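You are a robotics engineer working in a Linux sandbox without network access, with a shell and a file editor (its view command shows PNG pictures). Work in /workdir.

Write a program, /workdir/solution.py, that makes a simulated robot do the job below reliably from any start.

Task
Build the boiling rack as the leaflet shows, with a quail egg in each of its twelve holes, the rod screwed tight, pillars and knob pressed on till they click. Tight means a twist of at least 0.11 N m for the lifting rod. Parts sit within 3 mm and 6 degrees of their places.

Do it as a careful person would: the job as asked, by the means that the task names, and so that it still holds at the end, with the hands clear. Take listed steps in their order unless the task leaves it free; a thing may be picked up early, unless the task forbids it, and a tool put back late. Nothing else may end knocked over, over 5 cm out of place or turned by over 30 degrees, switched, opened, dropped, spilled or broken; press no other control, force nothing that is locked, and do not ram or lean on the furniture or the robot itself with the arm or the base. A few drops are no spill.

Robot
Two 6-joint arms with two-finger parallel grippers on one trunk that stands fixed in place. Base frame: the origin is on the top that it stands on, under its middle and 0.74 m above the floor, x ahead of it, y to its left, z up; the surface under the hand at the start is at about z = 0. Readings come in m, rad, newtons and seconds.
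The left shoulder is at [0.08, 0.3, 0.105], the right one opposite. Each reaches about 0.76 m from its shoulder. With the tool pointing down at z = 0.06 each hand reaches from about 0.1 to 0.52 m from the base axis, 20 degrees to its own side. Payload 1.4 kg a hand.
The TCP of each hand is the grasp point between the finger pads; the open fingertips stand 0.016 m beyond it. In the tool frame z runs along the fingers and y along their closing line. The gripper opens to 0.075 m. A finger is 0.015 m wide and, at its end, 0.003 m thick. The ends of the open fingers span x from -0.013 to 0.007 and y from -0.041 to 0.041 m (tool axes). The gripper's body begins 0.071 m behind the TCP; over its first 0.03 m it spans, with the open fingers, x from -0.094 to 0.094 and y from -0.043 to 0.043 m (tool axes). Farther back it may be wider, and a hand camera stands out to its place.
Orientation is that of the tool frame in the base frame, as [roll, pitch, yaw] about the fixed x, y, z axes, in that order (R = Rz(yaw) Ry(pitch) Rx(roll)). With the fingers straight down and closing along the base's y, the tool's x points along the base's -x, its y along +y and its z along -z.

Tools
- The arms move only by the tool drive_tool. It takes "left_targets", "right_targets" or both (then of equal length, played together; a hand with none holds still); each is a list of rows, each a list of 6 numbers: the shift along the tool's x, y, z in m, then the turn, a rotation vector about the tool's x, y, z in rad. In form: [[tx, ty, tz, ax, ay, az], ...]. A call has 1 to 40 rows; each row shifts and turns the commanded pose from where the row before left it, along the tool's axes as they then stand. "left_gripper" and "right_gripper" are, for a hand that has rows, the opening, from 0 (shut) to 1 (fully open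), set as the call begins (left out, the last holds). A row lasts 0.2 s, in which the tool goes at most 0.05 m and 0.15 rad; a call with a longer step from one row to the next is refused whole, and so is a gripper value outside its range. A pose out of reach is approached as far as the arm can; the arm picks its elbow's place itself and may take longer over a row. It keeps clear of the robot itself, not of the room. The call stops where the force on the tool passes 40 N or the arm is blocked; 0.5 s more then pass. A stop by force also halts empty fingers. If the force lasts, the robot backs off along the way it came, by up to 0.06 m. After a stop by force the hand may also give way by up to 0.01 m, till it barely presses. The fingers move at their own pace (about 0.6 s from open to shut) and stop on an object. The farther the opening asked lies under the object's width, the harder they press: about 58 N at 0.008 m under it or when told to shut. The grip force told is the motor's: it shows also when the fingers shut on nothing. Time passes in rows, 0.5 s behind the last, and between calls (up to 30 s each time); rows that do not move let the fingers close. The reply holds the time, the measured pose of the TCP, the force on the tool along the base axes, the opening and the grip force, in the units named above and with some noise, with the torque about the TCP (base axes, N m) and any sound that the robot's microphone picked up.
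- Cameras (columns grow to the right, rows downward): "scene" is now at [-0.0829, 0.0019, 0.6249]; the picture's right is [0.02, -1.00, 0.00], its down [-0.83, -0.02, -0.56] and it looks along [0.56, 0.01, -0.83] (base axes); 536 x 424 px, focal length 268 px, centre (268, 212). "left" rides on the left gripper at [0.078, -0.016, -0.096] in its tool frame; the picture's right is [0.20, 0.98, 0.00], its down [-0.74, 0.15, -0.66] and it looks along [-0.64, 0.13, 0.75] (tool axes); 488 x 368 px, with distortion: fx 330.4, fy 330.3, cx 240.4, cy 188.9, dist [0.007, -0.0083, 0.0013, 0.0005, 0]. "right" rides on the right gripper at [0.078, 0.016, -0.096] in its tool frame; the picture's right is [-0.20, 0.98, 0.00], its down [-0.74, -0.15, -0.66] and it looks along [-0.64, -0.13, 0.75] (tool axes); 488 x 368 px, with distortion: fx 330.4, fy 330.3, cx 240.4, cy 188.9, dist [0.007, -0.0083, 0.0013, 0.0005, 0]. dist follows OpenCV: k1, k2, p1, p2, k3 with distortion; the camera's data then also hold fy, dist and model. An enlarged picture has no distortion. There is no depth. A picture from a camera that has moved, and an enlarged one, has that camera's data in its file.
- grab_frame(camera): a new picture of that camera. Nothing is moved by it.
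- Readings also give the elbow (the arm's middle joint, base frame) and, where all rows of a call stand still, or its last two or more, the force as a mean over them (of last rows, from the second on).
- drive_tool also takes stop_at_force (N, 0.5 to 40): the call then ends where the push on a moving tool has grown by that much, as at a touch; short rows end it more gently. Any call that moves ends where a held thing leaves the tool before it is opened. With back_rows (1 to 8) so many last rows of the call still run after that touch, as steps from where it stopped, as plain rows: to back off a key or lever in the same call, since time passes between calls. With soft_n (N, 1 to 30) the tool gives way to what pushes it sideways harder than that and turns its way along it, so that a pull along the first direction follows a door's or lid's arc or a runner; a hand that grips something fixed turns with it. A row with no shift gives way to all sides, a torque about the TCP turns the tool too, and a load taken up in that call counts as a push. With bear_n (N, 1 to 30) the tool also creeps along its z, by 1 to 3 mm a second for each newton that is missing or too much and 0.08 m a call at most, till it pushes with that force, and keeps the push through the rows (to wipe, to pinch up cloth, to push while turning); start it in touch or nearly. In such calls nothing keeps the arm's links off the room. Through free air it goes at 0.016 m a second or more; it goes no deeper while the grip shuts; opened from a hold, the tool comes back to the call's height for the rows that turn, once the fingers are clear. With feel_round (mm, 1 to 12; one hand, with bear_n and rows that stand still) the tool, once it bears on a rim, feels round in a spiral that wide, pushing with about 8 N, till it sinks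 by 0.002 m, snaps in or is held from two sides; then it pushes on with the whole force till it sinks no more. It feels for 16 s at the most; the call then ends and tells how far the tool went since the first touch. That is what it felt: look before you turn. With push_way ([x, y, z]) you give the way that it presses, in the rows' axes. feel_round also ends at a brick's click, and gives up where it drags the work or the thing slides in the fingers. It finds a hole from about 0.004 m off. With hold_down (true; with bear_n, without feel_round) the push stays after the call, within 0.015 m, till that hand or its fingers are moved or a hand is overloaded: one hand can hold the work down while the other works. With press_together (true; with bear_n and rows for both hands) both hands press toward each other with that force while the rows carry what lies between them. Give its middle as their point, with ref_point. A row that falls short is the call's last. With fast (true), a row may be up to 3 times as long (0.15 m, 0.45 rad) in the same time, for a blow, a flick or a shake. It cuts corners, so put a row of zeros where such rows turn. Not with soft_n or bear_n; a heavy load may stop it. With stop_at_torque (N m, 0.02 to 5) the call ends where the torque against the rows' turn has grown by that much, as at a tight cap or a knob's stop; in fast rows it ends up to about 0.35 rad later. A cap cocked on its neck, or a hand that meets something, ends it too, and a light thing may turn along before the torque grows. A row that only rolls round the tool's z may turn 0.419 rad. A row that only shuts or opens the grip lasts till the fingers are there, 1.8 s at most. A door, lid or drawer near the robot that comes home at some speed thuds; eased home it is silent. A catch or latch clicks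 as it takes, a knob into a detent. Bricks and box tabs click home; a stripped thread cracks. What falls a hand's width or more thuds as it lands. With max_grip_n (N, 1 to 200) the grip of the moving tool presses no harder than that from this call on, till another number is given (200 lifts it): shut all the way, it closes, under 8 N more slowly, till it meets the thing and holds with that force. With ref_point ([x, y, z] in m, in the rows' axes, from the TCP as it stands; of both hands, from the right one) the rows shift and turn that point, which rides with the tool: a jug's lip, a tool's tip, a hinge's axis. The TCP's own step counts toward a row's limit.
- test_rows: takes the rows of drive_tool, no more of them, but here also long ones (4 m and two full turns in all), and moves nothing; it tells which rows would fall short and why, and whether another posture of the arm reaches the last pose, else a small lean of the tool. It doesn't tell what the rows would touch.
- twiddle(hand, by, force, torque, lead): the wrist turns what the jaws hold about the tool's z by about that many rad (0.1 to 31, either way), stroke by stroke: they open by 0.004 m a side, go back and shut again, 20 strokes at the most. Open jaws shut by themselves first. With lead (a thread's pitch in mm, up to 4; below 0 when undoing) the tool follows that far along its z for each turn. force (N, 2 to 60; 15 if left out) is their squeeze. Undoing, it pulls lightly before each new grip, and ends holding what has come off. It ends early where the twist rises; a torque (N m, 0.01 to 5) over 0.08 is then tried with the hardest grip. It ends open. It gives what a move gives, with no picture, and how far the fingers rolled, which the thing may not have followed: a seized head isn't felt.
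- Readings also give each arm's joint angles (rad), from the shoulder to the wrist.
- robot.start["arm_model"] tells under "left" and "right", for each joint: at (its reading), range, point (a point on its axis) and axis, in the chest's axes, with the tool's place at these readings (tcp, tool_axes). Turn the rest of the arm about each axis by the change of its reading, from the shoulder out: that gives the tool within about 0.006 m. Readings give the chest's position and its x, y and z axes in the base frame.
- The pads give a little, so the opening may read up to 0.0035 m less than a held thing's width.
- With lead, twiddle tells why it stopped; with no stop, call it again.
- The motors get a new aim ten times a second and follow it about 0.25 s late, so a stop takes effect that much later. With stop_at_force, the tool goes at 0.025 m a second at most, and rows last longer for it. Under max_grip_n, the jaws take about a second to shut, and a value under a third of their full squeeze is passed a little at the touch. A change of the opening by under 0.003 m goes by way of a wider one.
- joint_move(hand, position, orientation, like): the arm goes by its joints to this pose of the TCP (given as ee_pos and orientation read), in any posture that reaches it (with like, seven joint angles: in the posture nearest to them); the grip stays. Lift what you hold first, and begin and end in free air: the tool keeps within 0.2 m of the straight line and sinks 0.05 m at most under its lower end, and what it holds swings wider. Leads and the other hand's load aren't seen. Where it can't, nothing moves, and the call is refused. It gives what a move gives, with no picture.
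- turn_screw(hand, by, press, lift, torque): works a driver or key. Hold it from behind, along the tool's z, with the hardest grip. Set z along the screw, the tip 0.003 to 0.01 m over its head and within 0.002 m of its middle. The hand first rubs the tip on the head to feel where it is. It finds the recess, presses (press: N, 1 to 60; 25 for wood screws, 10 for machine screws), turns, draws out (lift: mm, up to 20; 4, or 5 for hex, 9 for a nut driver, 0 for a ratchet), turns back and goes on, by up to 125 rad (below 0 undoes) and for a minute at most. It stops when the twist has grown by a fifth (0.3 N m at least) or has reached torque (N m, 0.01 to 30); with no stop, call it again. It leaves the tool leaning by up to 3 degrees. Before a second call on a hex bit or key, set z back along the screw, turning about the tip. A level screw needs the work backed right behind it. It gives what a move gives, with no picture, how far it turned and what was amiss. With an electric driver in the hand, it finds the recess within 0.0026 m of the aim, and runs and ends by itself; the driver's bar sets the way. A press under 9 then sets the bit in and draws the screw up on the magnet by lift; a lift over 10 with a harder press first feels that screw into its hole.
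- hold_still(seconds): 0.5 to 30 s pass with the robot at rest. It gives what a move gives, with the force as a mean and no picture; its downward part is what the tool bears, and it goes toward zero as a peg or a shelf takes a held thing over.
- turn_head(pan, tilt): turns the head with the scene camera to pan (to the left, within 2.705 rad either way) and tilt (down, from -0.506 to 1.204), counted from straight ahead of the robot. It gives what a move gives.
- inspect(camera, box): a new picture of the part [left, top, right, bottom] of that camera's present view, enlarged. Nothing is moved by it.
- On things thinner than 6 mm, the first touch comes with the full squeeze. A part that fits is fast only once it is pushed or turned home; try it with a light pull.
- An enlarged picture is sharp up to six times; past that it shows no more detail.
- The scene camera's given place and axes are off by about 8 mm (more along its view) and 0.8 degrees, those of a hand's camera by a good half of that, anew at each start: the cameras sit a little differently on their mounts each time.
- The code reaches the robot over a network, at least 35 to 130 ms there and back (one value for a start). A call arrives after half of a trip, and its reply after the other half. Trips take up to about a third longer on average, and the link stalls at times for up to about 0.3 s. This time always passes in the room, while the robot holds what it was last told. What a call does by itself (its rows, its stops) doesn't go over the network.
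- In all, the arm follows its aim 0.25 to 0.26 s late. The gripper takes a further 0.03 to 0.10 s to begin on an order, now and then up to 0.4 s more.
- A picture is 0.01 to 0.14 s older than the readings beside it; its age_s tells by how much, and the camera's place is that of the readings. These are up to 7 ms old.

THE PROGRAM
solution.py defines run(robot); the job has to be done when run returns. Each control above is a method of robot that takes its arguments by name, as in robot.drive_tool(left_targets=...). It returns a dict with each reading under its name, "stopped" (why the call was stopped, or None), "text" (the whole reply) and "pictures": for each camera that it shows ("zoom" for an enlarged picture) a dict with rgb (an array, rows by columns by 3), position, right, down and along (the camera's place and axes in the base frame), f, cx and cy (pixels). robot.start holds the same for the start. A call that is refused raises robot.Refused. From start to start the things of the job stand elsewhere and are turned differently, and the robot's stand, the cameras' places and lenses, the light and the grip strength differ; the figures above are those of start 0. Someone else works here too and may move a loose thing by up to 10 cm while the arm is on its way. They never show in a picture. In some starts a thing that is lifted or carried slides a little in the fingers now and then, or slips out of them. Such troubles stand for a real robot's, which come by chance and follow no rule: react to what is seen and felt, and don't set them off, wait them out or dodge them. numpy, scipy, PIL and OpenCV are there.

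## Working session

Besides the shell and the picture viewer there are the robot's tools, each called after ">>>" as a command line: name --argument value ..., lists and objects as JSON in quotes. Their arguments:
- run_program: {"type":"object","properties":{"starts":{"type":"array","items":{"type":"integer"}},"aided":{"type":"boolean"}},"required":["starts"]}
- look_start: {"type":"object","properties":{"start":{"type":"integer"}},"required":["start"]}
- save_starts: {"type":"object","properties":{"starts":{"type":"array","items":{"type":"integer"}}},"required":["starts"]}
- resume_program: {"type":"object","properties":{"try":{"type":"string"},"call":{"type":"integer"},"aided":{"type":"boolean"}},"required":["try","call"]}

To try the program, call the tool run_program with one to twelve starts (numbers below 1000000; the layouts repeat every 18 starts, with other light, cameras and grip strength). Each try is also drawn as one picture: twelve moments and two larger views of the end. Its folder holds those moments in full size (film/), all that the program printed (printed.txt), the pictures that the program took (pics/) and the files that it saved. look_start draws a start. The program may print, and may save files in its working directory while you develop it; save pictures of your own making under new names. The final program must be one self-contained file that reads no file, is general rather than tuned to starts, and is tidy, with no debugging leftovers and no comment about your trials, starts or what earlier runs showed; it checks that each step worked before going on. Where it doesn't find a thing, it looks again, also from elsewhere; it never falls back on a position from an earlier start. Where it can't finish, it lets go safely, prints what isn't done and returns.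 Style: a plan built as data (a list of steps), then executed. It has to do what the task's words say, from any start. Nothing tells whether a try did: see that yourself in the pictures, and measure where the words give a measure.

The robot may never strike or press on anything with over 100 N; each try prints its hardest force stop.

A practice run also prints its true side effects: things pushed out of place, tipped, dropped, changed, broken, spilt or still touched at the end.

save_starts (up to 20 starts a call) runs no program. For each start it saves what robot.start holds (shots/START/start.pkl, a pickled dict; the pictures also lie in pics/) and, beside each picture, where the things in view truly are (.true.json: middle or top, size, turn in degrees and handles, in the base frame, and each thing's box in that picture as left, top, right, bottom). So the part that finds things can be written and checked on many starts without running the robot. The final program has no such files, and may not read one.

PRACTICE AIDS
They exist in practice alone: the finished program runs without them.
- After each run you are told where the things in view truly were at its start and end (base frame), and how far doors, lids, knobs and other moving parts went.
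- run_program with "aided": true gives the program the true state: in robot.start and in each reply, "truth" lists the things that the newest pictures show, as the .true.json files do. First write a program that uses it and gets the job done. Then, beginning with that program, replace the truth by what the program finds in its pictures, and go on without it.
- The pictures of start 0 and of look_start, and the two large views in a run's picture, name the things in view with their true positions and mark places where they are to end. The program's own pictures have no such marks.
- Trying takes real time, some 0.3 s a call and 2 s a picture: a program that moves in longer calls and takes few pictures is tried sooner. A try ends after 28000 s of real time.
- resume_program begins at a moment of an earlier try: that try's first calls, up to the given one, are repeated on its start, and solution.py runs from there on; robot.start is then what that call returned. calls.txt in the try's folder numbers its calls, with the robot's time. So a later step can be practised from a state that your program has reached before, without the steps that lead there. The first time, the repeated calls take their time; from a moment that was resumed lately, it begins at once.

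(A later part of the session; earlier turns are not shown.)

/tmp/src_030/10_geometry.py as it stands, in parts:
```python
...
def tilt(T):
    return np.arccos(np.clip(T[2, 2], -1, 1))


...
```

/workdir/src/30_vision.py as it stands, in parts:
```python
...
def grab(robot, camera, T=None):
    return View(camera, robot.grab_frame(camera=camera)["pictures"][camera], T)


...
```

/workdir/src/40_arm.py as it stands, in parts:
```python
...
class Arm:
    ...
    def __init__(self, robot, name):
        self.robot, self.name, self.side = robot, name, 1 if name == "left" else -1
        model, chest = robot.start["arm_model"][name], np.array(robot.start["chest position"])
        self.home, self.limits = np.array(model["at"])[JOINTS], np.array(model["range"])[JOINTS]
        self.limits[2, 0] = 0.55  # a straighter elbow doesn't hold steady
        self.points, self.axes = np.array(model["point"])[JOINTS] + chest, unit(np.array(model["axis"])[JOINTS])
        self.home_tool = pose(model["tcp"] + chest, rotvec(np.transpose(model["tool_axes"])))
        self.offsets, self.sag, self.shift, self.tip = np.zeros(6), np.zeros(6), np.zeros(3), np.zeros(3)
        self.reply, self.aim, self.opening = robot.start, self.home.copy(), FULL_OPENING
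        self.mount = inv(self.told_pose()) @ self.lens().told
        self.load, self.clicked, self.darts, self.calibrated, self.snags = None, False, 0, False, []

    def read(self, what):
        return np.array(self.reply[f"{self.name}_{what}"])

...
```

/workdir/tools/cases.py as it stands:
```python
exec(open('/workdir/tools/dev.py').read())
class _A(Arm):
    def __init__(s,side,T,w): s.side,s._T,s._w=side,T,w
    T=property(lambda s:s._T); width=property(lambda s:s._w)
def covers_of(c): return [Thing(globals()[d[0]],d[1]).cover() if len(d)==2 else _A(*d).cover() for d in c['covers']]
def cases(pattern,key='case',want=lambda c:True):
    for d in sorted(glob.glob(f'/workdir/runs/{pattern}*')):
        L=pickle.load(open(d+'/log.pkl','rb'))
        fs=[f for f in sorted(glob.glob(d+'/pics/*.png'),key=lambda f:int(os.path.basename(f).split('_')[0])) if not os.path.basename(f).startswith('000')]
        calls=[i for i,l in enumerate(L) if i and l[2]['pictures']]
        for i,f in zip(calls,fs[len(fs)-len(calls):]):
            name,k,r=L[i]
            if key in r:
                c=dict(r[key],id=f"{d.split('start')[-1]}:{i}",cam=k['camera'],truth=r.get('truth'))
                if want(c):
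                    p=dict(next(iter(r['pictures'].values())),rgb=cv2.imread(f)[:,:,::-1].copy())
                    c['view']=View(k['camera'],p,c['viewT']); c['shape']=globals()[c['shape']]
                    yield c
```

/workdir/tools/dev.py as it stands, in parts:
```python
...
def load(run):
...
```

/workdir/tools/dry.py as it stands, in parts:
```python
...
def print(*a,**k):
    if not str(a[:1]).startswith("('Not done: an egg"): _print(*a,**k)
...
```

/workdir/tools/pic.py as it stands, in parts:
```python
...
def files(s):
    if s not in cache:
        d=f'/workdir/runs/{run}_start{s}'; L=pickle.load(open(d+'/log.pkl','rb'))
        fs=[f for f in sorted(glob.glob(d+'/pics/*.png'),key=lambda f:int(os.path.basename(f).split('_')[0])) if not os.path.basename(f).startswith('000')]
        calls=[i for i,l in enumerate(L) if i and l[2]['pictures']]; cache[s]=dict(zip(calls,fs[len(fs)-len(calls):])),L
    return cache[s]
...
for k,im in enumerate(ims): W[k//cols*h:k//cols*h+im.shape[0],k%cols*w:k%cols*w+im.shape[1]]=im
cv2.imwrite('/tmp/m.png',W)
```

View /workdir/runs/030_start268/film.png

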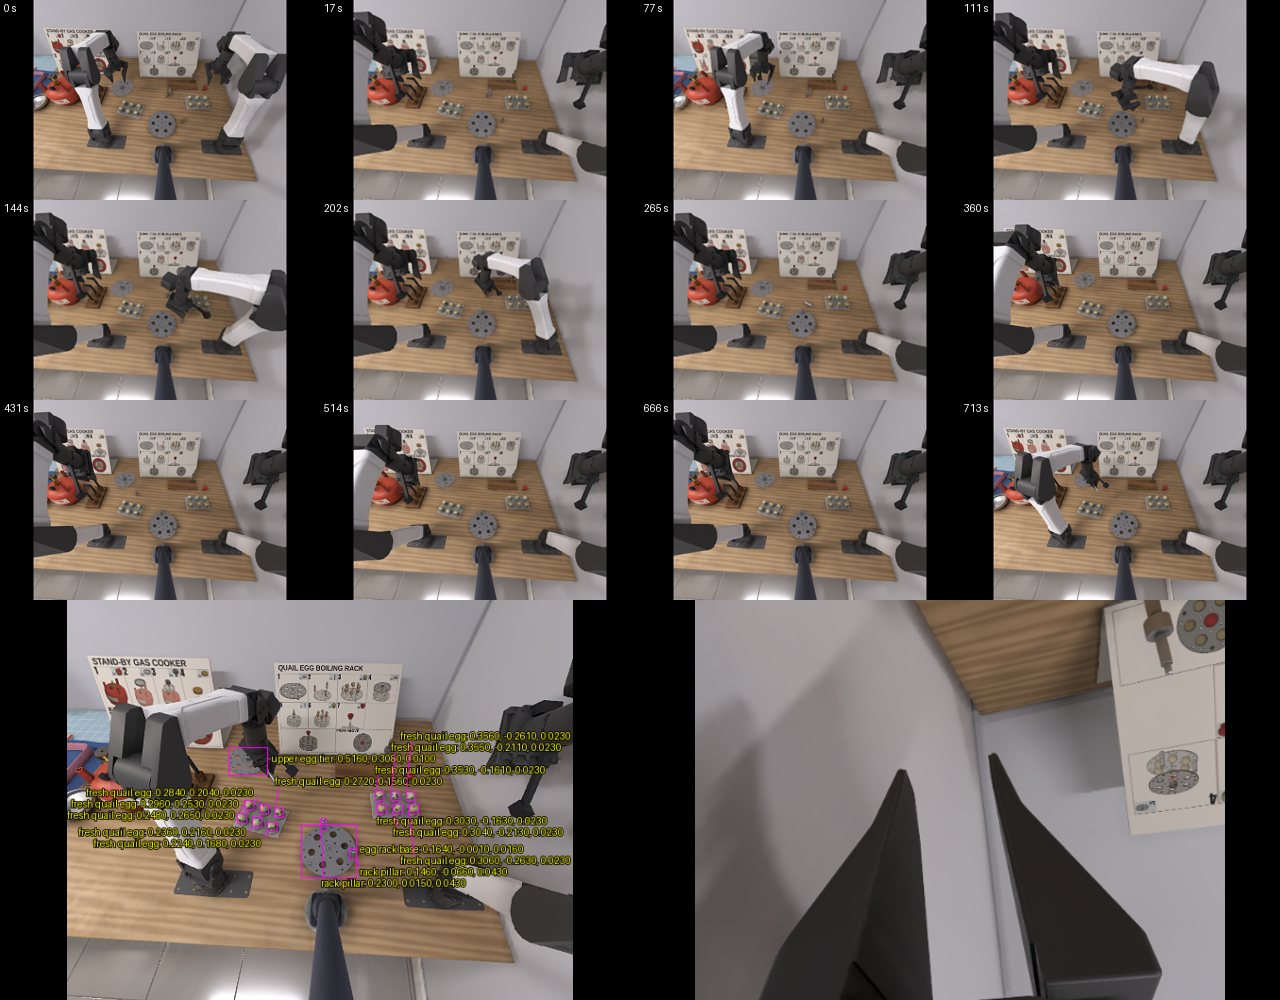

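```bash
cd /workdir; cat runs/030_start268/pics/311_zoom.json; echo; cat > tools/cpic.py <<'E'
# cpic.py COLS SCALE RUN START:CALL ... (clean runs) | cpic.py list RUN START FROM TO
import sys,glob,os,cv2,json,numpy as np
def files(run,s):
    d=f'/workdir/runs/{run}_start{s}'
    fs=[f for f in sorted(glob.glob(d+'/pics/*.png'),key=lambda f:int(os.path.basename(f).split('_')[0])) if not os.path.basename(f).startswith('000')]
    L=[l.split() for l in open(d+'/calls.txt')]
    calls=[int(l[0]) for l in L if l[3] in('grab_frame','inspect')]
    return dict(zip(calls,fs[len(fs)-len(calls):])),{int(l[0]):l for l in L}
if sys.argv[1]=='list':
    F,L=files(sys.argv[2],sys.argv[3]); out=[]
    for c in range(int(sys.argv[4]),int(sys.argv[5])+1):
        if c in F:
            j=json.load(open(F[c][:-3]+'json')); p=np.array(j['position'])
            if p[2]<0.55: out.append(f"{c}{'z' if 'zoom' in F[c] else 'g'} {p[0]*1e3:.0f},{p[1]*1e3:.0f},{p[2]*1e3:.0f}")
            elif not out or out[-1]!='H': out.append('H')
        elif c in L and len(L[c])>4: out.append(f"{c} "+' '.join(L[c][3:])[:90])
    print(' | '.join(out)); sys.exit()
cols,scale,run=int(sys.argv[1]),float(sys.argv[2]),sys.argv[3]; ims=[]
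for a in sys.argv[4:]:
    s,c=a.split(':'); F,L=files(run,s); c=max(k for k in F if k<=int(c)); im=cv2.resize(cv2.imread(F[c]),None,fx=scale,fy=scale,interpolation=cv2.INTER_AREA if scale<1 else cv2.INTER_CUBIC)
    cv2.putText(im,f'{s}:{c}',(4,14),0,0.5,(0,255,255),1); ims.append(im)
h=max(i.shape[0] for i in ims);w=max(i.shape[1] for i in ims); W=np.zeros((h*((len(ims)+cols-1)//cols),w*cols,3),np.uint8)
for k,im in enumerate(ims): W[k//cols*h:k//cols*h+im.shape[0],k%cols*w:k%cols*w+im.shape[1]]=im
cv2.imwrite('/tmp/m.png',W)
E
python3 tools/cpic.py list 030 268 105 700
```

```text
{"position": [-0.083, 0.0036, 0.625], "right": [0.047, -0.9989, 0.0], "down": [-0.8265, -0.0389, -0.5617], "along": [0.561, 0.0264, -0.8274], "f": 950.6, "cx": 547.7, "cy": 395.9, "age_s": 0.046}
107g 84,30,226 | H | 112z 140,-169,201 | 114z 138,-170,146 | 116z 139,-167,148 | 119z 139,-167,169 | 121z 188,-51,199 | 122g 188,-51,199 | 124g 186,-48,178 | 126g 186,-47,176 | 128g 187,-46,173 | 130g 186,-48,172 | 132g 185,-49,170 | 134z 185,-49,174 | 135g 185,-49,174 | 137g 186,-49,179 | 139g 186,-49,179 | 141g 186,-49,177 | 143g 186,-48,178 | 145g 186,-49,175 | 147g 186,-49,168 | 154z 298,-68,195 | 156z 298,-70,136 | 157z 298,-70,136 | 159z 300,-68,141 | 161z 301,-68,139 | 163z 300,-69,135 | 165z 299,-69,135 | 167z 300,-68,138 | 170z 301,-68,160 | 172z 102,-136,186 | 173g 102,-136,186 | 175g 99,-134,170 | 177g 100,-133,168 | 179g 101,-133,161 | 186z 327,-24,143 | 188z 326,-26,95 | 190z 325,-26,91 | 193z 324,-27,104 | 195z 249,-96,124 | 201z 361,92,95 | 203z 360,91,41 | 206z 359,92,59 | 207z 359,92,59 | 209z 330,156,204 | 214z 336,250,193 | 216z 332,252,152 | 219z 333,252,168 | 220z 333,252,168 | 222z 94,136,186 | 223z 94,136,186 | 224g 94,136,186 | 226g 93,134,171 | 228g 91,135,170 | 230g 89,136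,169 | 232g 87,135,169 | 234g 91,134,170 | 236g 88,134,169 | 238g 86,134,168 | 240g 85,135,168 | 242g 90,133,170 | 244g 88,135,169 | 246g 86,135,168 | 248g 86,135,168 | 250g 86,135,168 | 252g 84,135,167 | 254g 84,135,168 | 256g 84,136,167 | 258g 84,136,167 | 260g 83,136,166 | 262g 83,136,167 | H | 304z 91,132,163 | 305z 91,132,163 | 306g 91,132,163 | 308g 90,129,163 | 310g 86,130,162 | 312g 85,126,163 | 314g 85,130,162 | 316g 84,128,163 | 318g 85,130,162 | 320g 83,126,163 | 322g 82,127,162 | 324g 78,120,163 | 326g 67,110,161 | 328g 68,110,161 | 330g 69,107,161 | 332g 69,108,161 | 334g 70,108,162 | 336g 70,109,162 | 338g 70,109,163 | 340g 70,109,163 | 342g 72,110,164 | 344g 71,111,164 | 351z 287,188,184 | H | 396z 382,275,202 | 399z 376,270,152 | 401z 376,269,149 | 404z 376,269,170 | 406z 77,129,179 | 407z 77,129,179 | 408g 77,129,179 | 410g 77,130,165 | 412g 77,130,165 | 414g 76,130,165 | 416g 76,129,165 | 418g 76,129,165 | 420g 75,129,164 | 422g 75,129,164 | 424g 75,129,163 | 426g 75,129,163 | 428g 74,129,162 | 430g 74,129,163 | 432g 74,129,163 | 434g 74,129,161 | 436g 74,130,160 | 438g 73,130,160 | 440g 73,130,159 | 442g 73,131,158 | 444g 73,132,157 | 446g 72,132,157 | H | 488z 82,124,154 | 489z 82,124,154 | 490g 82,124,154 | 492g 81,126,151 | 494g 81,126,151 | 496g 81,126,151 | 498g 81,126,152 | 500g 80,126,152 | 502g 80,126,152 | 504g 80,125,152 | 506g 79,124,152 | 508g 77,122,152 | 510g 77,122,152 | 512g 77,122,152 | 514g 70,117,151 | 516g 70,117,151 | 518g 70,117,151 | 520g 70,118,152 | 522g 71,117,152 | 524g 73,117,153 | 526g 72,118,154 | 528g 72,118,154 | 535z 377,268,187 | H | 580z 316,104,181 | 583z 310,103,130 | 585z 309,100,130 | 588z 308,100,148 | 590z 77,136,168 | 591z 77,136,168 | 592g 77,136,168 | 594g 75,136,156 | 596g 73,137,155 | 598g 72,138,154 | 600g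 75,137,155 | 602g 72,138,154 | 604g 70,138,153 | 606g 73,136,154 | 608g 72,137,153 | 610g 69,138,152 | 612g 72,134,154 | 614g 70,134,152 | 616g 69,135,149 | 618g 74,120,142 | 620g 71,121,134 | 622g 71,124,135 | 624g 71,125,135 | 626g 72,125,135 | 628g 73,127,136 | 630g 72,138,141 | H | 672z 79,142,173 | 673z 79,142,173 | 674g 79,142,173 | 676g 80,137,154 | 678g 79,138,153 | 680g 79,136,154 | 682g 79,137,144 | 694g 76,143,113 | 696z 308,106,166 | 697z 308,106,166
```

```bash
cd /workdir; python3 tools/cpic.py 4 0.75 030 268:186 268:193 268:195 268:201 268:203 268:207 268:209 268:214 268:216 268:220 268:223 268:226 268:246 268:262 268:404 268:420
```

```text
(no output)
```

View /tmp/m.png

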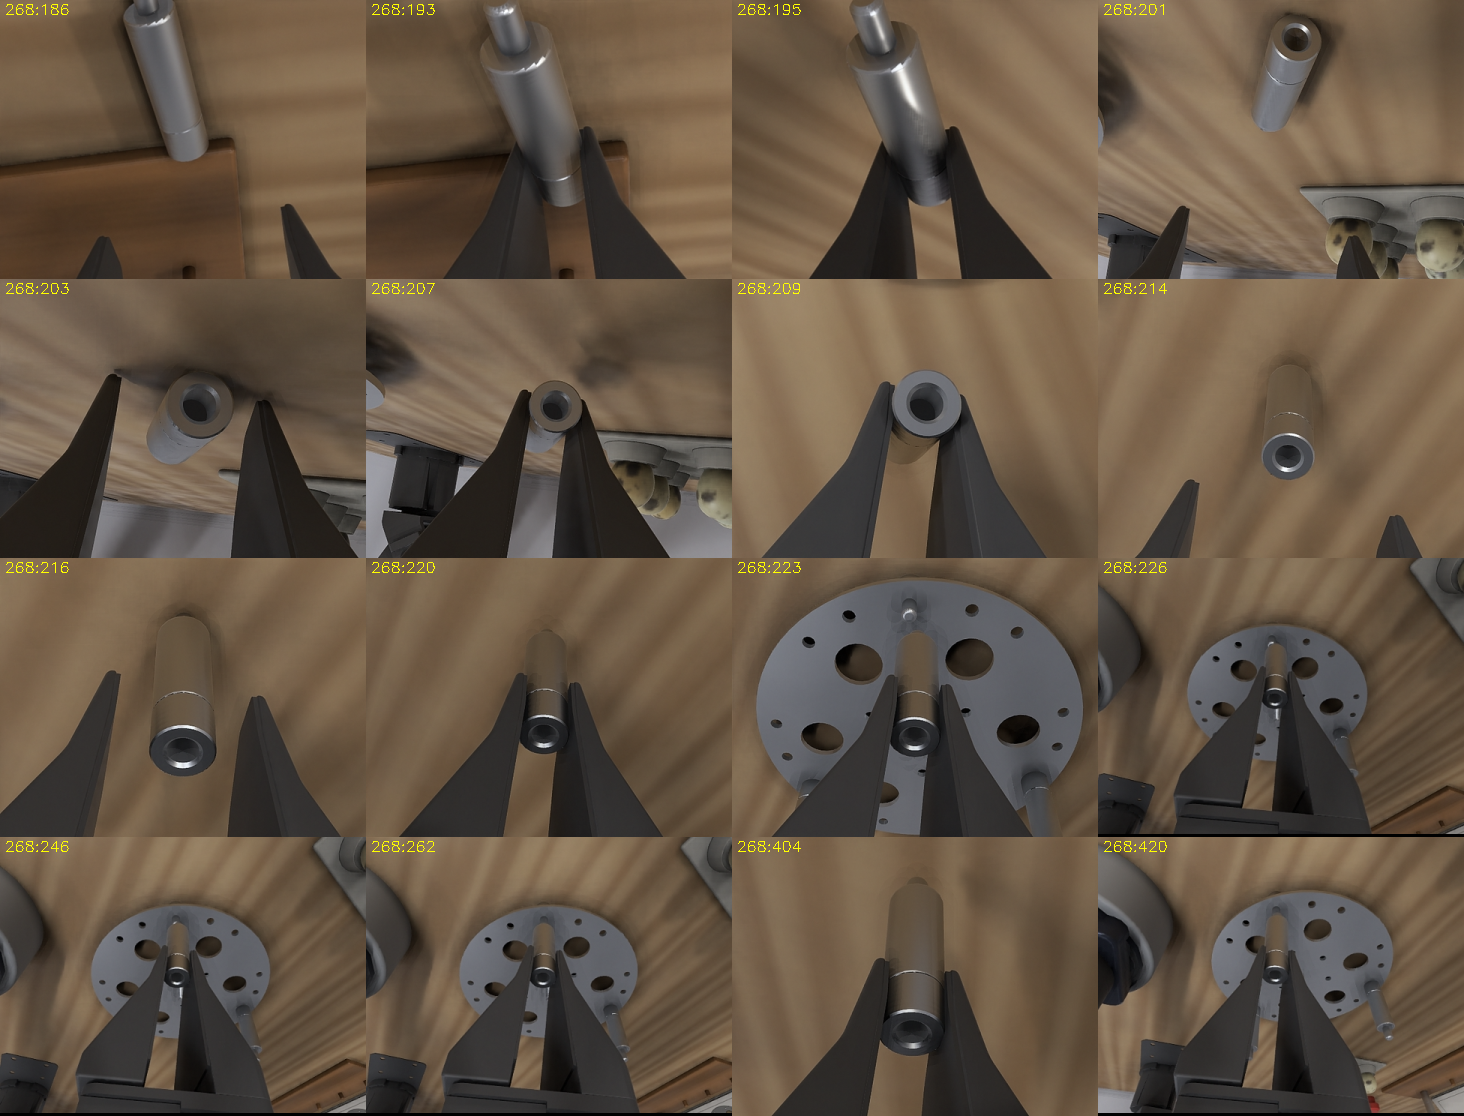

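```bash
cd /workdir; for s in 271; do python3 tools/cpic.py list 030 $s 105 1000 | sed 's/| [0-9]*g [-0-9,]* /./g'; done; echo;  python3 tools/cpic.py list 030 266 105 620 | sed 's/| [0-9]*g [-0-9,]* /./g'; echo;  python3 tools/cpic.py list 030 262 105 560 | sed 's/| [0-9]*g [-0-9,]* /./g'
```

```text
106g 142,-7,120 ..| H | 117z 437,-266,90 | 118z 437,-266,90 | 120z 441,-262,34 | 121z 441,-262,34 | 123z 440,-257,34 | 124z 440,-257,34 | 126z 440,-256,34 | 127z 440,-256,34 | 130z 439,-254,48 | 131z 439,-254,48 | 133z 176,-71,191 | 138z 106,-157,171 | 139z 106,-157,171 | 142z 113,-155,132 | 143z 114,-155,132 | 145z 114,-155,131 | 146z 114,-155,131 | 148z 115,-153,134 | 150z 114,-154,134 | 151z 114,-154,134 | 154z 114,-155,155 | 155z 114,-155,155 | 157z 333,-75,178 ....................| H | 240z 336,-80,154 | 241z 336,-80,154 ....................| 287z 76,-124,168 | 288z 76,-124,168 | H | 343z 166,-165,181 | 345z 164,-161,136 | 347z 164,-163,136 | 349z 163,-164,133 | 352z 163,-165,155 | 353z 163,-165,155 | 355z 345,-71,176 ....................| H | 438z 352,-88,145 | 439z 352,-88,146 .....| 454z 53,-68,160 | 455z 52,-68,160 | H | 514z 128,-89,181 | 516z 131,-86,128 | 518z 130,-87,123 | 520z 130,-87,123 | 522z 129,-89,122 | 525z 129,-90,144 | H .| H .| H .| H .| 714z 327,-394,176 | 715z 327,-394,176 | 717z 327,-397,122 | 718z 327,-396,122 | 720z 328,-397,122 | 721z 328,-397,122 | 724z 327,-396,140 | 726z 319,57,175 .......| 746z 94,-3,170 | 748z 93,-0,114 | 750z 91,-1,113 | 753z 90,-4,135 | 755z 108,-107,148 | 760z 57,-106,89 | 762z 60,-103,37 | 764z 59,-103,37 | 767z 59,-105,57 | 769z 174,61,201 | 775z 117,127,198 | 777z 119,124,143 | 779z 121,123,145 | 781z 121,123,145 | 783z 120,122,145 | 786z 122,121,165 | 788z 236,73,194 .....| H | 885z 340,-6,169 | 887z 326,-4,118 | 888z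 326,-4,118 | 890z 324,-4,119 | 891z 324,-4,119 | 893z 321,-4,121 | 894z 321,-4,121 | 896z 318,-2,123 | 897z 318,-2,123 | 899z 317,-2,124 | 900z 317,-2,124 | 902z 317,-1,124 | 903z 317,-1,124 | 905z 313,2,126 | 906z 314,2,126 | 908z 315,3,127 | 910z 313,5,128 | 911z 313,5,128 | H | 967z 167,40,150 | 969z 167,40,96 | 972z 167,39,117 | 974z 122,-17,125 | 979z 308,123,86 | 982z 303,132,36 | 984z 302,131,36 | 987z 304,130,56 | 989z 191,-92,206 | 995z 96,-157,198 | 997z 99,-151,142 | 999z 99,-153,143

105z 164,31,100 | 107z 164,31,100 | 109z 163,31,100 | 111z 163,32,100 | 113z 162,31,104 | 114z 162,31,104 | 116z 163,31,103 | 119z 163,31,121 | 120z 163,31,121 | H | 175z 102,7,158 | 177z 102,2,107 | 179z 102,2,101 | 181z 102,2,100 | 183z 103,1,104 | 186z 103,1,122 | 188z 380,80,156 ....| 204z 208,-296,179 | 205z 208,-296,179 | 207z 205,-296,120 | 208z 205,-296,120 | 210z 204,-295,121 | 211z 204,-295,121 | 214z 204,-295,143 | 216z 316,-79,169 ....| 231z 356,45,174 | 233z 356,43,120 | 235z 356,43,115 | 238z 357,43,134 | 239z 357,43,134 | 241z 140,97,147 | 246z 115,137,84 | 248z 116,142,38 | 249z 116,142,38 | H | 298z 117,142,88 | 300z 116,141,38 | 301z 116,141,38 | H | 352z 115,143,89 | 354z 114,142,38 | 355z 114,142,38 | H | 404z 113,142,87 | 406z 114,141,38 | 407z 114,141,38 | H | 458z 237,-26,169 | 460z 238,-23,118 | 462z 238,-23,116 | 464z 239,-23,115 | 467z 239,-22,134 | 469z 143,-74,146 | 470z 143,-74,146 | 476z 219,117,94 | 480z 221,114,39 | 482z 221,112,38 | 485z 220,113,59 | 487z 291,230,197 | 492z 250,214,195 | 494z 249,217,142 | 496z 249,217,140 | 499z 251,217,160 | 501z 309,103,195 ....| 516z 203,-259,138 | 518z 199,-259,87 | 520z 200,-256,89 | 522z 200,-257,90 | 524z 200,-258,90 | 527z 200,-260,112 | 529z 379,-58,127 ...| 536z 380,-58,90 .| 541z 55,176,160 | 543z 54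,173,115 | 545z 53,172,114 | 548z 54,171,136 | 550z 378,119,148 .....| 561z 381,117,114 .| 566z 209,-152,163 | 568z 207,-151,112 | 570z 206,-151,112 | 573z 206,-152,135 | 575z 321,2,151 ....| 584z 323,2,115 .| 588z 214,-200,161 | 590z 212,-201,112 | 592z 211,-200,112 | 595z 212,-200,132 | 597z 348,-69,151 ........| 614z 349,-70,112 .| 619z 86,189,166

106z 397,-121,120 | 107z 397,-121,120 | 109z 401,-120,127 | 111z 399,-120,119 | 112z 400,-120,119 | 114z 401,-119,125 | 115z 401,-119,125 | 117z 399,-120,118 | 118z 399,-120,118 | 120z 400,-120,122 | 121z 400,-120,122 | 124z 401,-120,146 | 126z 254,-33,175 .......| 141z 255,-32,150 ....| 156z 438,-164,183 | 157z 438,-164,183 | 160z 436,-169,124 | 161z 436,-169,124 | 163z 435,-168,122 | 164z 435,-168,122 | 166z 435,-167,122 | 167z 435,-167,122 | 169z 435,-167,124 | 170z 435,-167,124 | 172z 436,-167,124 | 173z 436,-167,124 | 175z 435,-167,121 | 176z 435,-167,121 | 179z 435,-168,141 | 181z 291,-116,171 .......| 196z 288,-118,152 .......| 211z 288,-118,149 .......| 226z 287,-121,148 .........| 245z 287,-120,150 ......| 258z 287,-119,149 | H | 300z 139,-11,180 ........| 317z 135,-18,149 .......| 332z 136,-16,149 ......| 345z 136,-17,151 .......| 360z 137,-15,149 .......| 375z 136,-17,149 | 381z 472,-134,162 | H | 427z 427,-262,187 | 429z 426,-261,125 | 431z 426,-260,123 | 434z 426,-260,145 | 436z 192,-123,174 ......| 449z 191,-126,149 ......| 468z 377,-6,172 | 470z 379,-8,111 | 472z 380,-9,112 | 475z 380,-9,139 | 477z 170,176,158 ....| 492z 192,-217,151 | 494z 190,-218,103 | 496z 188,-216,102 | 498z 188,-217,101 | 501z 187,-218,121 | 503z 228,-69,138 ....| 512z 229,-63,103 .| 516z 201,-254,178 | 518z 197,-257,132 | 521z 197,-257,153 | 523z 208,-72,172 ....| 532z 212,-72,135 .| 536z 251,-253,179 | 538z 248,-255,133 | 540z 246,-256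,131 | 543z 247,-255,151 | 545z 199,-77,172 ......| 558z 199,-77,133 | 559g 199,-77,133
```

```bash
cd /workdir; python3 tools/cpic.py 5 0.6 030 271:117 271:120 271:133 271:139 271:516 271:525 271:885 271:896 271:911 271:967 266:105 266:119 266:231 266:238 266:241 266:246 266:248 266:300 266:458 266:480 262:124 262:181 262:196 262:226 262:317; cp /tmp/m.png /tmp/m1.png
```

```text
(no output)
```

View /tmp/m1.png

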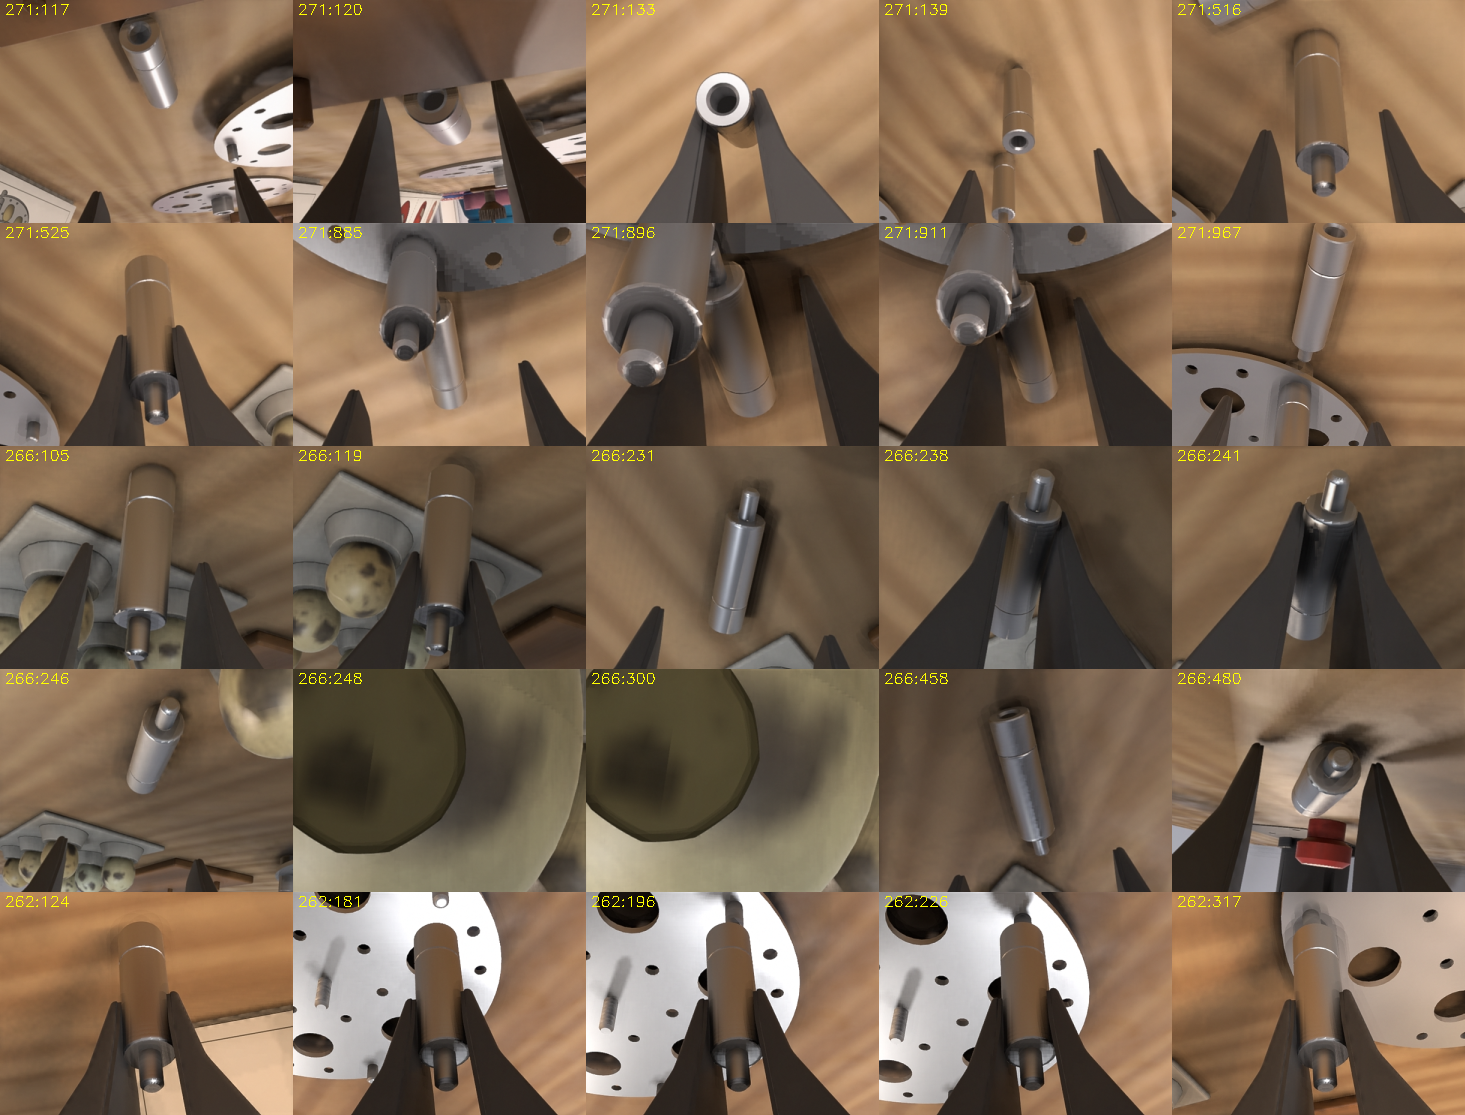

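```bash
cd /workdir; sed -n '70,110p' tools/logwrap.py; cat tools/relocate.py; cat tools/replay.py | head -40; cat tools/dev.py
```

```text
_tc, _ac, _locate, _sight = Thing.cover, Arm.cover, locate, sight_plate
def _thing_cover(self, *a):
    f = _tc(self, *a); f.desc = (_name(self.shape), self.T); return f
def _arm_cover(self, *a):
    f = _ac(self, *a); f.desc = (self.side, self.T, self.width); return f
Thing.cover, Arm.cover = _thing_cover, _arm_cover
def locate(view, shape, T, span, give, covers=(), **k):
    fit = _locate(view, shape, T, span, give, covers, **k)
    _R.log[-1][2]["case"] = dict(viewT=view.T, shape=_name(shape), T=T, span=span, give=give, covers=[c.desc for c in covers], fitT=fit.T)
    if fit.outlines: _R.log[-1][2]["fit"] = fit.pixels(fit.T).astype(np.float32), fit.matched
    return fit
def sight_plate(room, arm, plate, view, rough=False):
    _R.log[-1][2]["plate"] = dict(viewT=view.T, shape=_name(plate.shape), T=plate.T, rough=rough, covers=[c.desc for c in room.covers(plate.middle, but=[plate])])
    return _sight(room, arm, plate, view, rough)
# relocate.py RUN SHAPES [every] : refit logged cases with the present code, list changes
exec(open('/workdir/tools/cases.py').read())
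import time
every=int(sys.argv[3]) if len(sys.argv)>3 else 1; n=[0]
def want(c):
    if c['shape'] not in sys.argv[2].split(',') or c['cam']=='scene': return False
    n[0]+=1; return n[0]%every==0
out=[];t=time.time()
for c in cases(sys.argv[1],'case',want):
    f=locate(c['view'],c['shape'],c['T'],c['span'],c['give'],covers_of(c))
    old=Fit([c['view']],c['shape'],c['fitT'],slack(.01*MM,.01*MM),covers_of(c),0.5*MM)
    d=norm(between(c['fitT'],f.T)[:3])/MM; out.append((f.share+f.agreement(),old.share+old.agreement(),d,c['id']))
    if d>1.0: print(c['id'],c['shape'].name,'span',c['span']/MM,'moved %.1f'%d,'merit %.2f -> %.2f'%(out[-1][1],out[-1][0]))
a=np.array([o[:3] for o in out]); print(len(a),'s each',(time.time()-t)/len(a),np.percentile(a[:,0],[0,1,3,10,25,50,75]).round(2)); print([(round(o[0],2),o[3]) for o in sorted(out)[:12]])
# reruns a try offline with the present logwrap, to enrich its log.pkl
exec(open('/workdir/tools/dev.py').read())
import contextlib
for run in sys.argv[1:]:
    d=f'/workdir/runs/{run}'; rb=Replay(run)
    for l in rb.L[1:]:
        for p in l[2]['pictures'].values(): p.pop('read'); p.pop('truth')
    g={'__name__':'sol'}; exec(open(d+'/solution.py').read().split('# ---- development only')[0]+open('/workdir/tools/logwrap.py').read(),g)
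    os.makedirs('/tmp/rp'+run,exist_ok=True); os.chdir('/tmp/rp'+run)
    with contextlib.redirect_stdout(open('out.txt','w')): g['run'](rb)
    print(run,rb.i,len(rb.L)-1)
    if rb.i==len(rb.L)-1: os.system(f'cp log.pkl {d}/log.pkl')
import sys,glob,pickle,os
import numpy as np, cv2
_src=''.join(open(f).read() for f in sorted(glob.glob('/workdir/src/[0-9]*.py')))
open('/tmp/sol_all.py','w').write(_src)
exec(compile(_src,'/tmp/sol_all.py','exec'))
np.set_printoptions(suppress=True,precision=3,linewidth=200)
def load(run):
    L=pickle.load(open(f'/workdir/runs/{run}/log.pkl','rb'))
    fs=[f for f in sorted(glob.glob(f'/workdir/runs/{run}/pics/*.png'),key=lambda f:int(os.path.basename(f).split('_')[0])) if not os.path.basename(f).startswith('000')]
    out=[];last=L[0][2]
    n=sum(len(l[2]['pictures']) for l in L[1:]); fs=fs[len(fs)-n:]
    for call,(name,k,r,*_) in enumerate(L[1:],1):
        if 'left_ee_pos' in r: last=r
        for c,p in r['pictures'].items():
            p=dict(p); p['file']=fs[len(out)]; p['rgb']=cv2.imread(p['file'])[:,:,::-1].copy(); p['cam']=k['camera']; p['call']=call; p['zoom']=c=='zoom'; p['read']=last; p['truth']=r.get('truth'); p['name']=os.path.basename(p['file'])[:-4]
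            out.append(p)
    return L,out
def draw(fit,size=420,pad=14):
    ims=[];i=0
    for o in fit.outlines:
        u=o.pixels(fit.T); m=fit.matched[i:i+len(u)]; i+=len(u)
        c=(u.min(0)+u.max(0))/2; h=(u.max(0)-u.min(0)).max()/2+pad; s=size/2/h
        im=cv2.warpAffine(o.view.rgb,np.array([[s,0,size/2-s*c[0]],[0,s,size/2-s*c[1]]]),(size,size),flags=cv2.INTER_CUBIC)
        for p,ok in zip((u-c)*s+size/2,m): cv2.circle(im,tuple(np.round(p*8).astype(int)),6,(0,255,0) if ok else (255,0,255),-1,cv2.LINE_AA,3)
        ims.append(im)
    return ims
def sheet(ims,cols,fn='/tmp/m.png'):
    h=max(i.shape[0] for i in ims);w=max(i.shape[1] for i in ims); W=np.zeros((h*((len(ims)+cols-1)//cols),w*cols,3),np.uint8)
    for k,im in enumerate(ims): W[k//cols*h:k//cols*h+im.shape[0],k%cols*w:k%cols*w+im.shape[1]]=im
    cv2.imwrite(fn,W[:,:,::-1])
def dbg(*a): print("  ",*[round(float(x),3) if isinstance(x,(float,np.floating)) else x for x in a])
import zlib,io
class FakeRobot:
    def __init__(s,start): s.start=start
def state(run,call=None):
    fs=sorted(glob.glob(f'/workdir/runs/{run}/**/state_*.bin',recursive=True),key=lambda f:int(f.split('_')[-1][:-4]))
    f=[f for f in fs if call is None or int(f.split('_')[-1][:-4])<=call][-1]
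    L=pickle.load(open(f'/workdir/runs/{run}/log.pkl','rb')); rb=FakeRobot(L[0][2])
    class U(pickle.Unpickler):
        def persistent_load(s,k): return rb if k=='robot' else globals()[k]
    return U(io.BytesIO(zlib.decompress(open(f,'rb').read()))).load()[0]
class Replay:
    """plays the logged replies back in order, so that the program can be rerun offline"""
    class Refused(Exception): pass
    def __init__(s,run,first=0):
        s.L,P=load(run); s.start=s.L[0][2]; s.i=first; it=iter(P)
        for name,k,r,*_ in s.L[1:]:
            for c in r['pictures']: r['pictures'][c]=next(it)
    def __getattr__(s,name):
        def call(**k):
            s.i+=1
            if s.i>=len(s.L) or s.L[s.i][0]!=name: raise SystemExit(f'replay ends at {s.i}: {name}')
            return s.L[s.i][2]
        return call
def dbg_save(*a): pass
if os.path.exists('/tmp/m.png'): os.remove('/tmp/m.png')
```

```bash
cd /workdir; export OMP_NUM_THREADS=1; cat tools/cases.py; sed -i 's/^def sight_plate(room, arm, plate/def sight_plate(room, plate/; s/return _sight(room, arm, plate/return _sight(room, plate/' tools/logwrap.py
cat > /tmp/collect.py <<'E'
exec(open('/workdir/tools/cases.py').read())
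out=[]
for run in ('025','026','027','029'):
    for c in cases(run,'case',lambda c: c['shape']=='PILLAR' and (tilt(c['T'])>1 and (c['cam']=='scene' or c['span']>0.01) or c['cam']!='scene' and abs(c['span']-0.014)<1e-6 or c['span']>0.02)):
        v=c['view']; out.append(dict(id=c['id'],cam=v.camera,picture=v.picture,viewT=v.T,T=c['T'],fitT=c['fitT'],span=c['span'],give=c['give'],covers=c['covers']))
for o in out:
    for k in ('read','truth'): o['picture'].pop(k,None)
pickle.dump(out,open('/tmp/pillars.pkl','wb'))
import collections; print(collections.Counter((o['cam']=='scene',tilt(o['T'])>1,round(o['span'],3)) for o in out))
E
time python3 /tmp/collect.py; python3 tools/cpic.py 3 0.8 030 268:44 271:44 271:45 271:46 271:47 271:48; grep -n "drive" runs/030_start271/calls.txt | sed -n '3,4p'
```

```text
exec(open('/workdir/tools/dev.py').read())
class _A(Arm):
    def __init__(s,side,T,w): s.side,s._T,s._w=side,T,w
    T=property(lambda s:s._T); width=property(lambda s:s._w)
def covers_of(c): return [Thing(globals()[d[0]],d[1]).cover() if len(d)==2 else _A(*d).cover() for d in c['covers']]
def cases(pattern,key='case',want=lambda c:True):
    for d in sorted(glob.glob(f'/workdir/runs/{pattern}*')):
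        L=pickle.load(open(d+'/log.pkl','rb'))
        fs=[f for f in sorted(glob.glob(d+'/pics/*.png'),key=lambda f:int(os.path.basename(f).split('_')[0])) if not os.path.basename(f).startswith('000')]
        calls=[i for i,l in enumerate(L) if i and l[2]['pictures']]
        for i,f in zip(calls,fs[len(fs)-len(calls):]):
            name,k,r=L[i]
            if key in r:
                c=dict(r[key],id=f"{d.split('start')[-1]}:{i}",cam=k['camera'],truth=r.get('truth'))
                if want(c):
                    p=dict(next(iter(r['pictures'].values())),rgb=cv2.imread(f)[:,:,::-1].copy())
                    c['view']=View(k['camera'],p,c['viewT']); c['shape']=globals()[c['shape']]
                    yield c
Counter({(False, np.False_, 0.014): 399, (False, np.False_, 0.024): 49, (True, np.True_, 0.005): 46, (False, np.True_, 0.014): 20, (False, np.True_, 0.024): 1})
50:50 62.3 s drive_tool
51:51 63.0 s drive_tool
real	0m9.088s
user	0m7.071s
sys	0m1.347s
```

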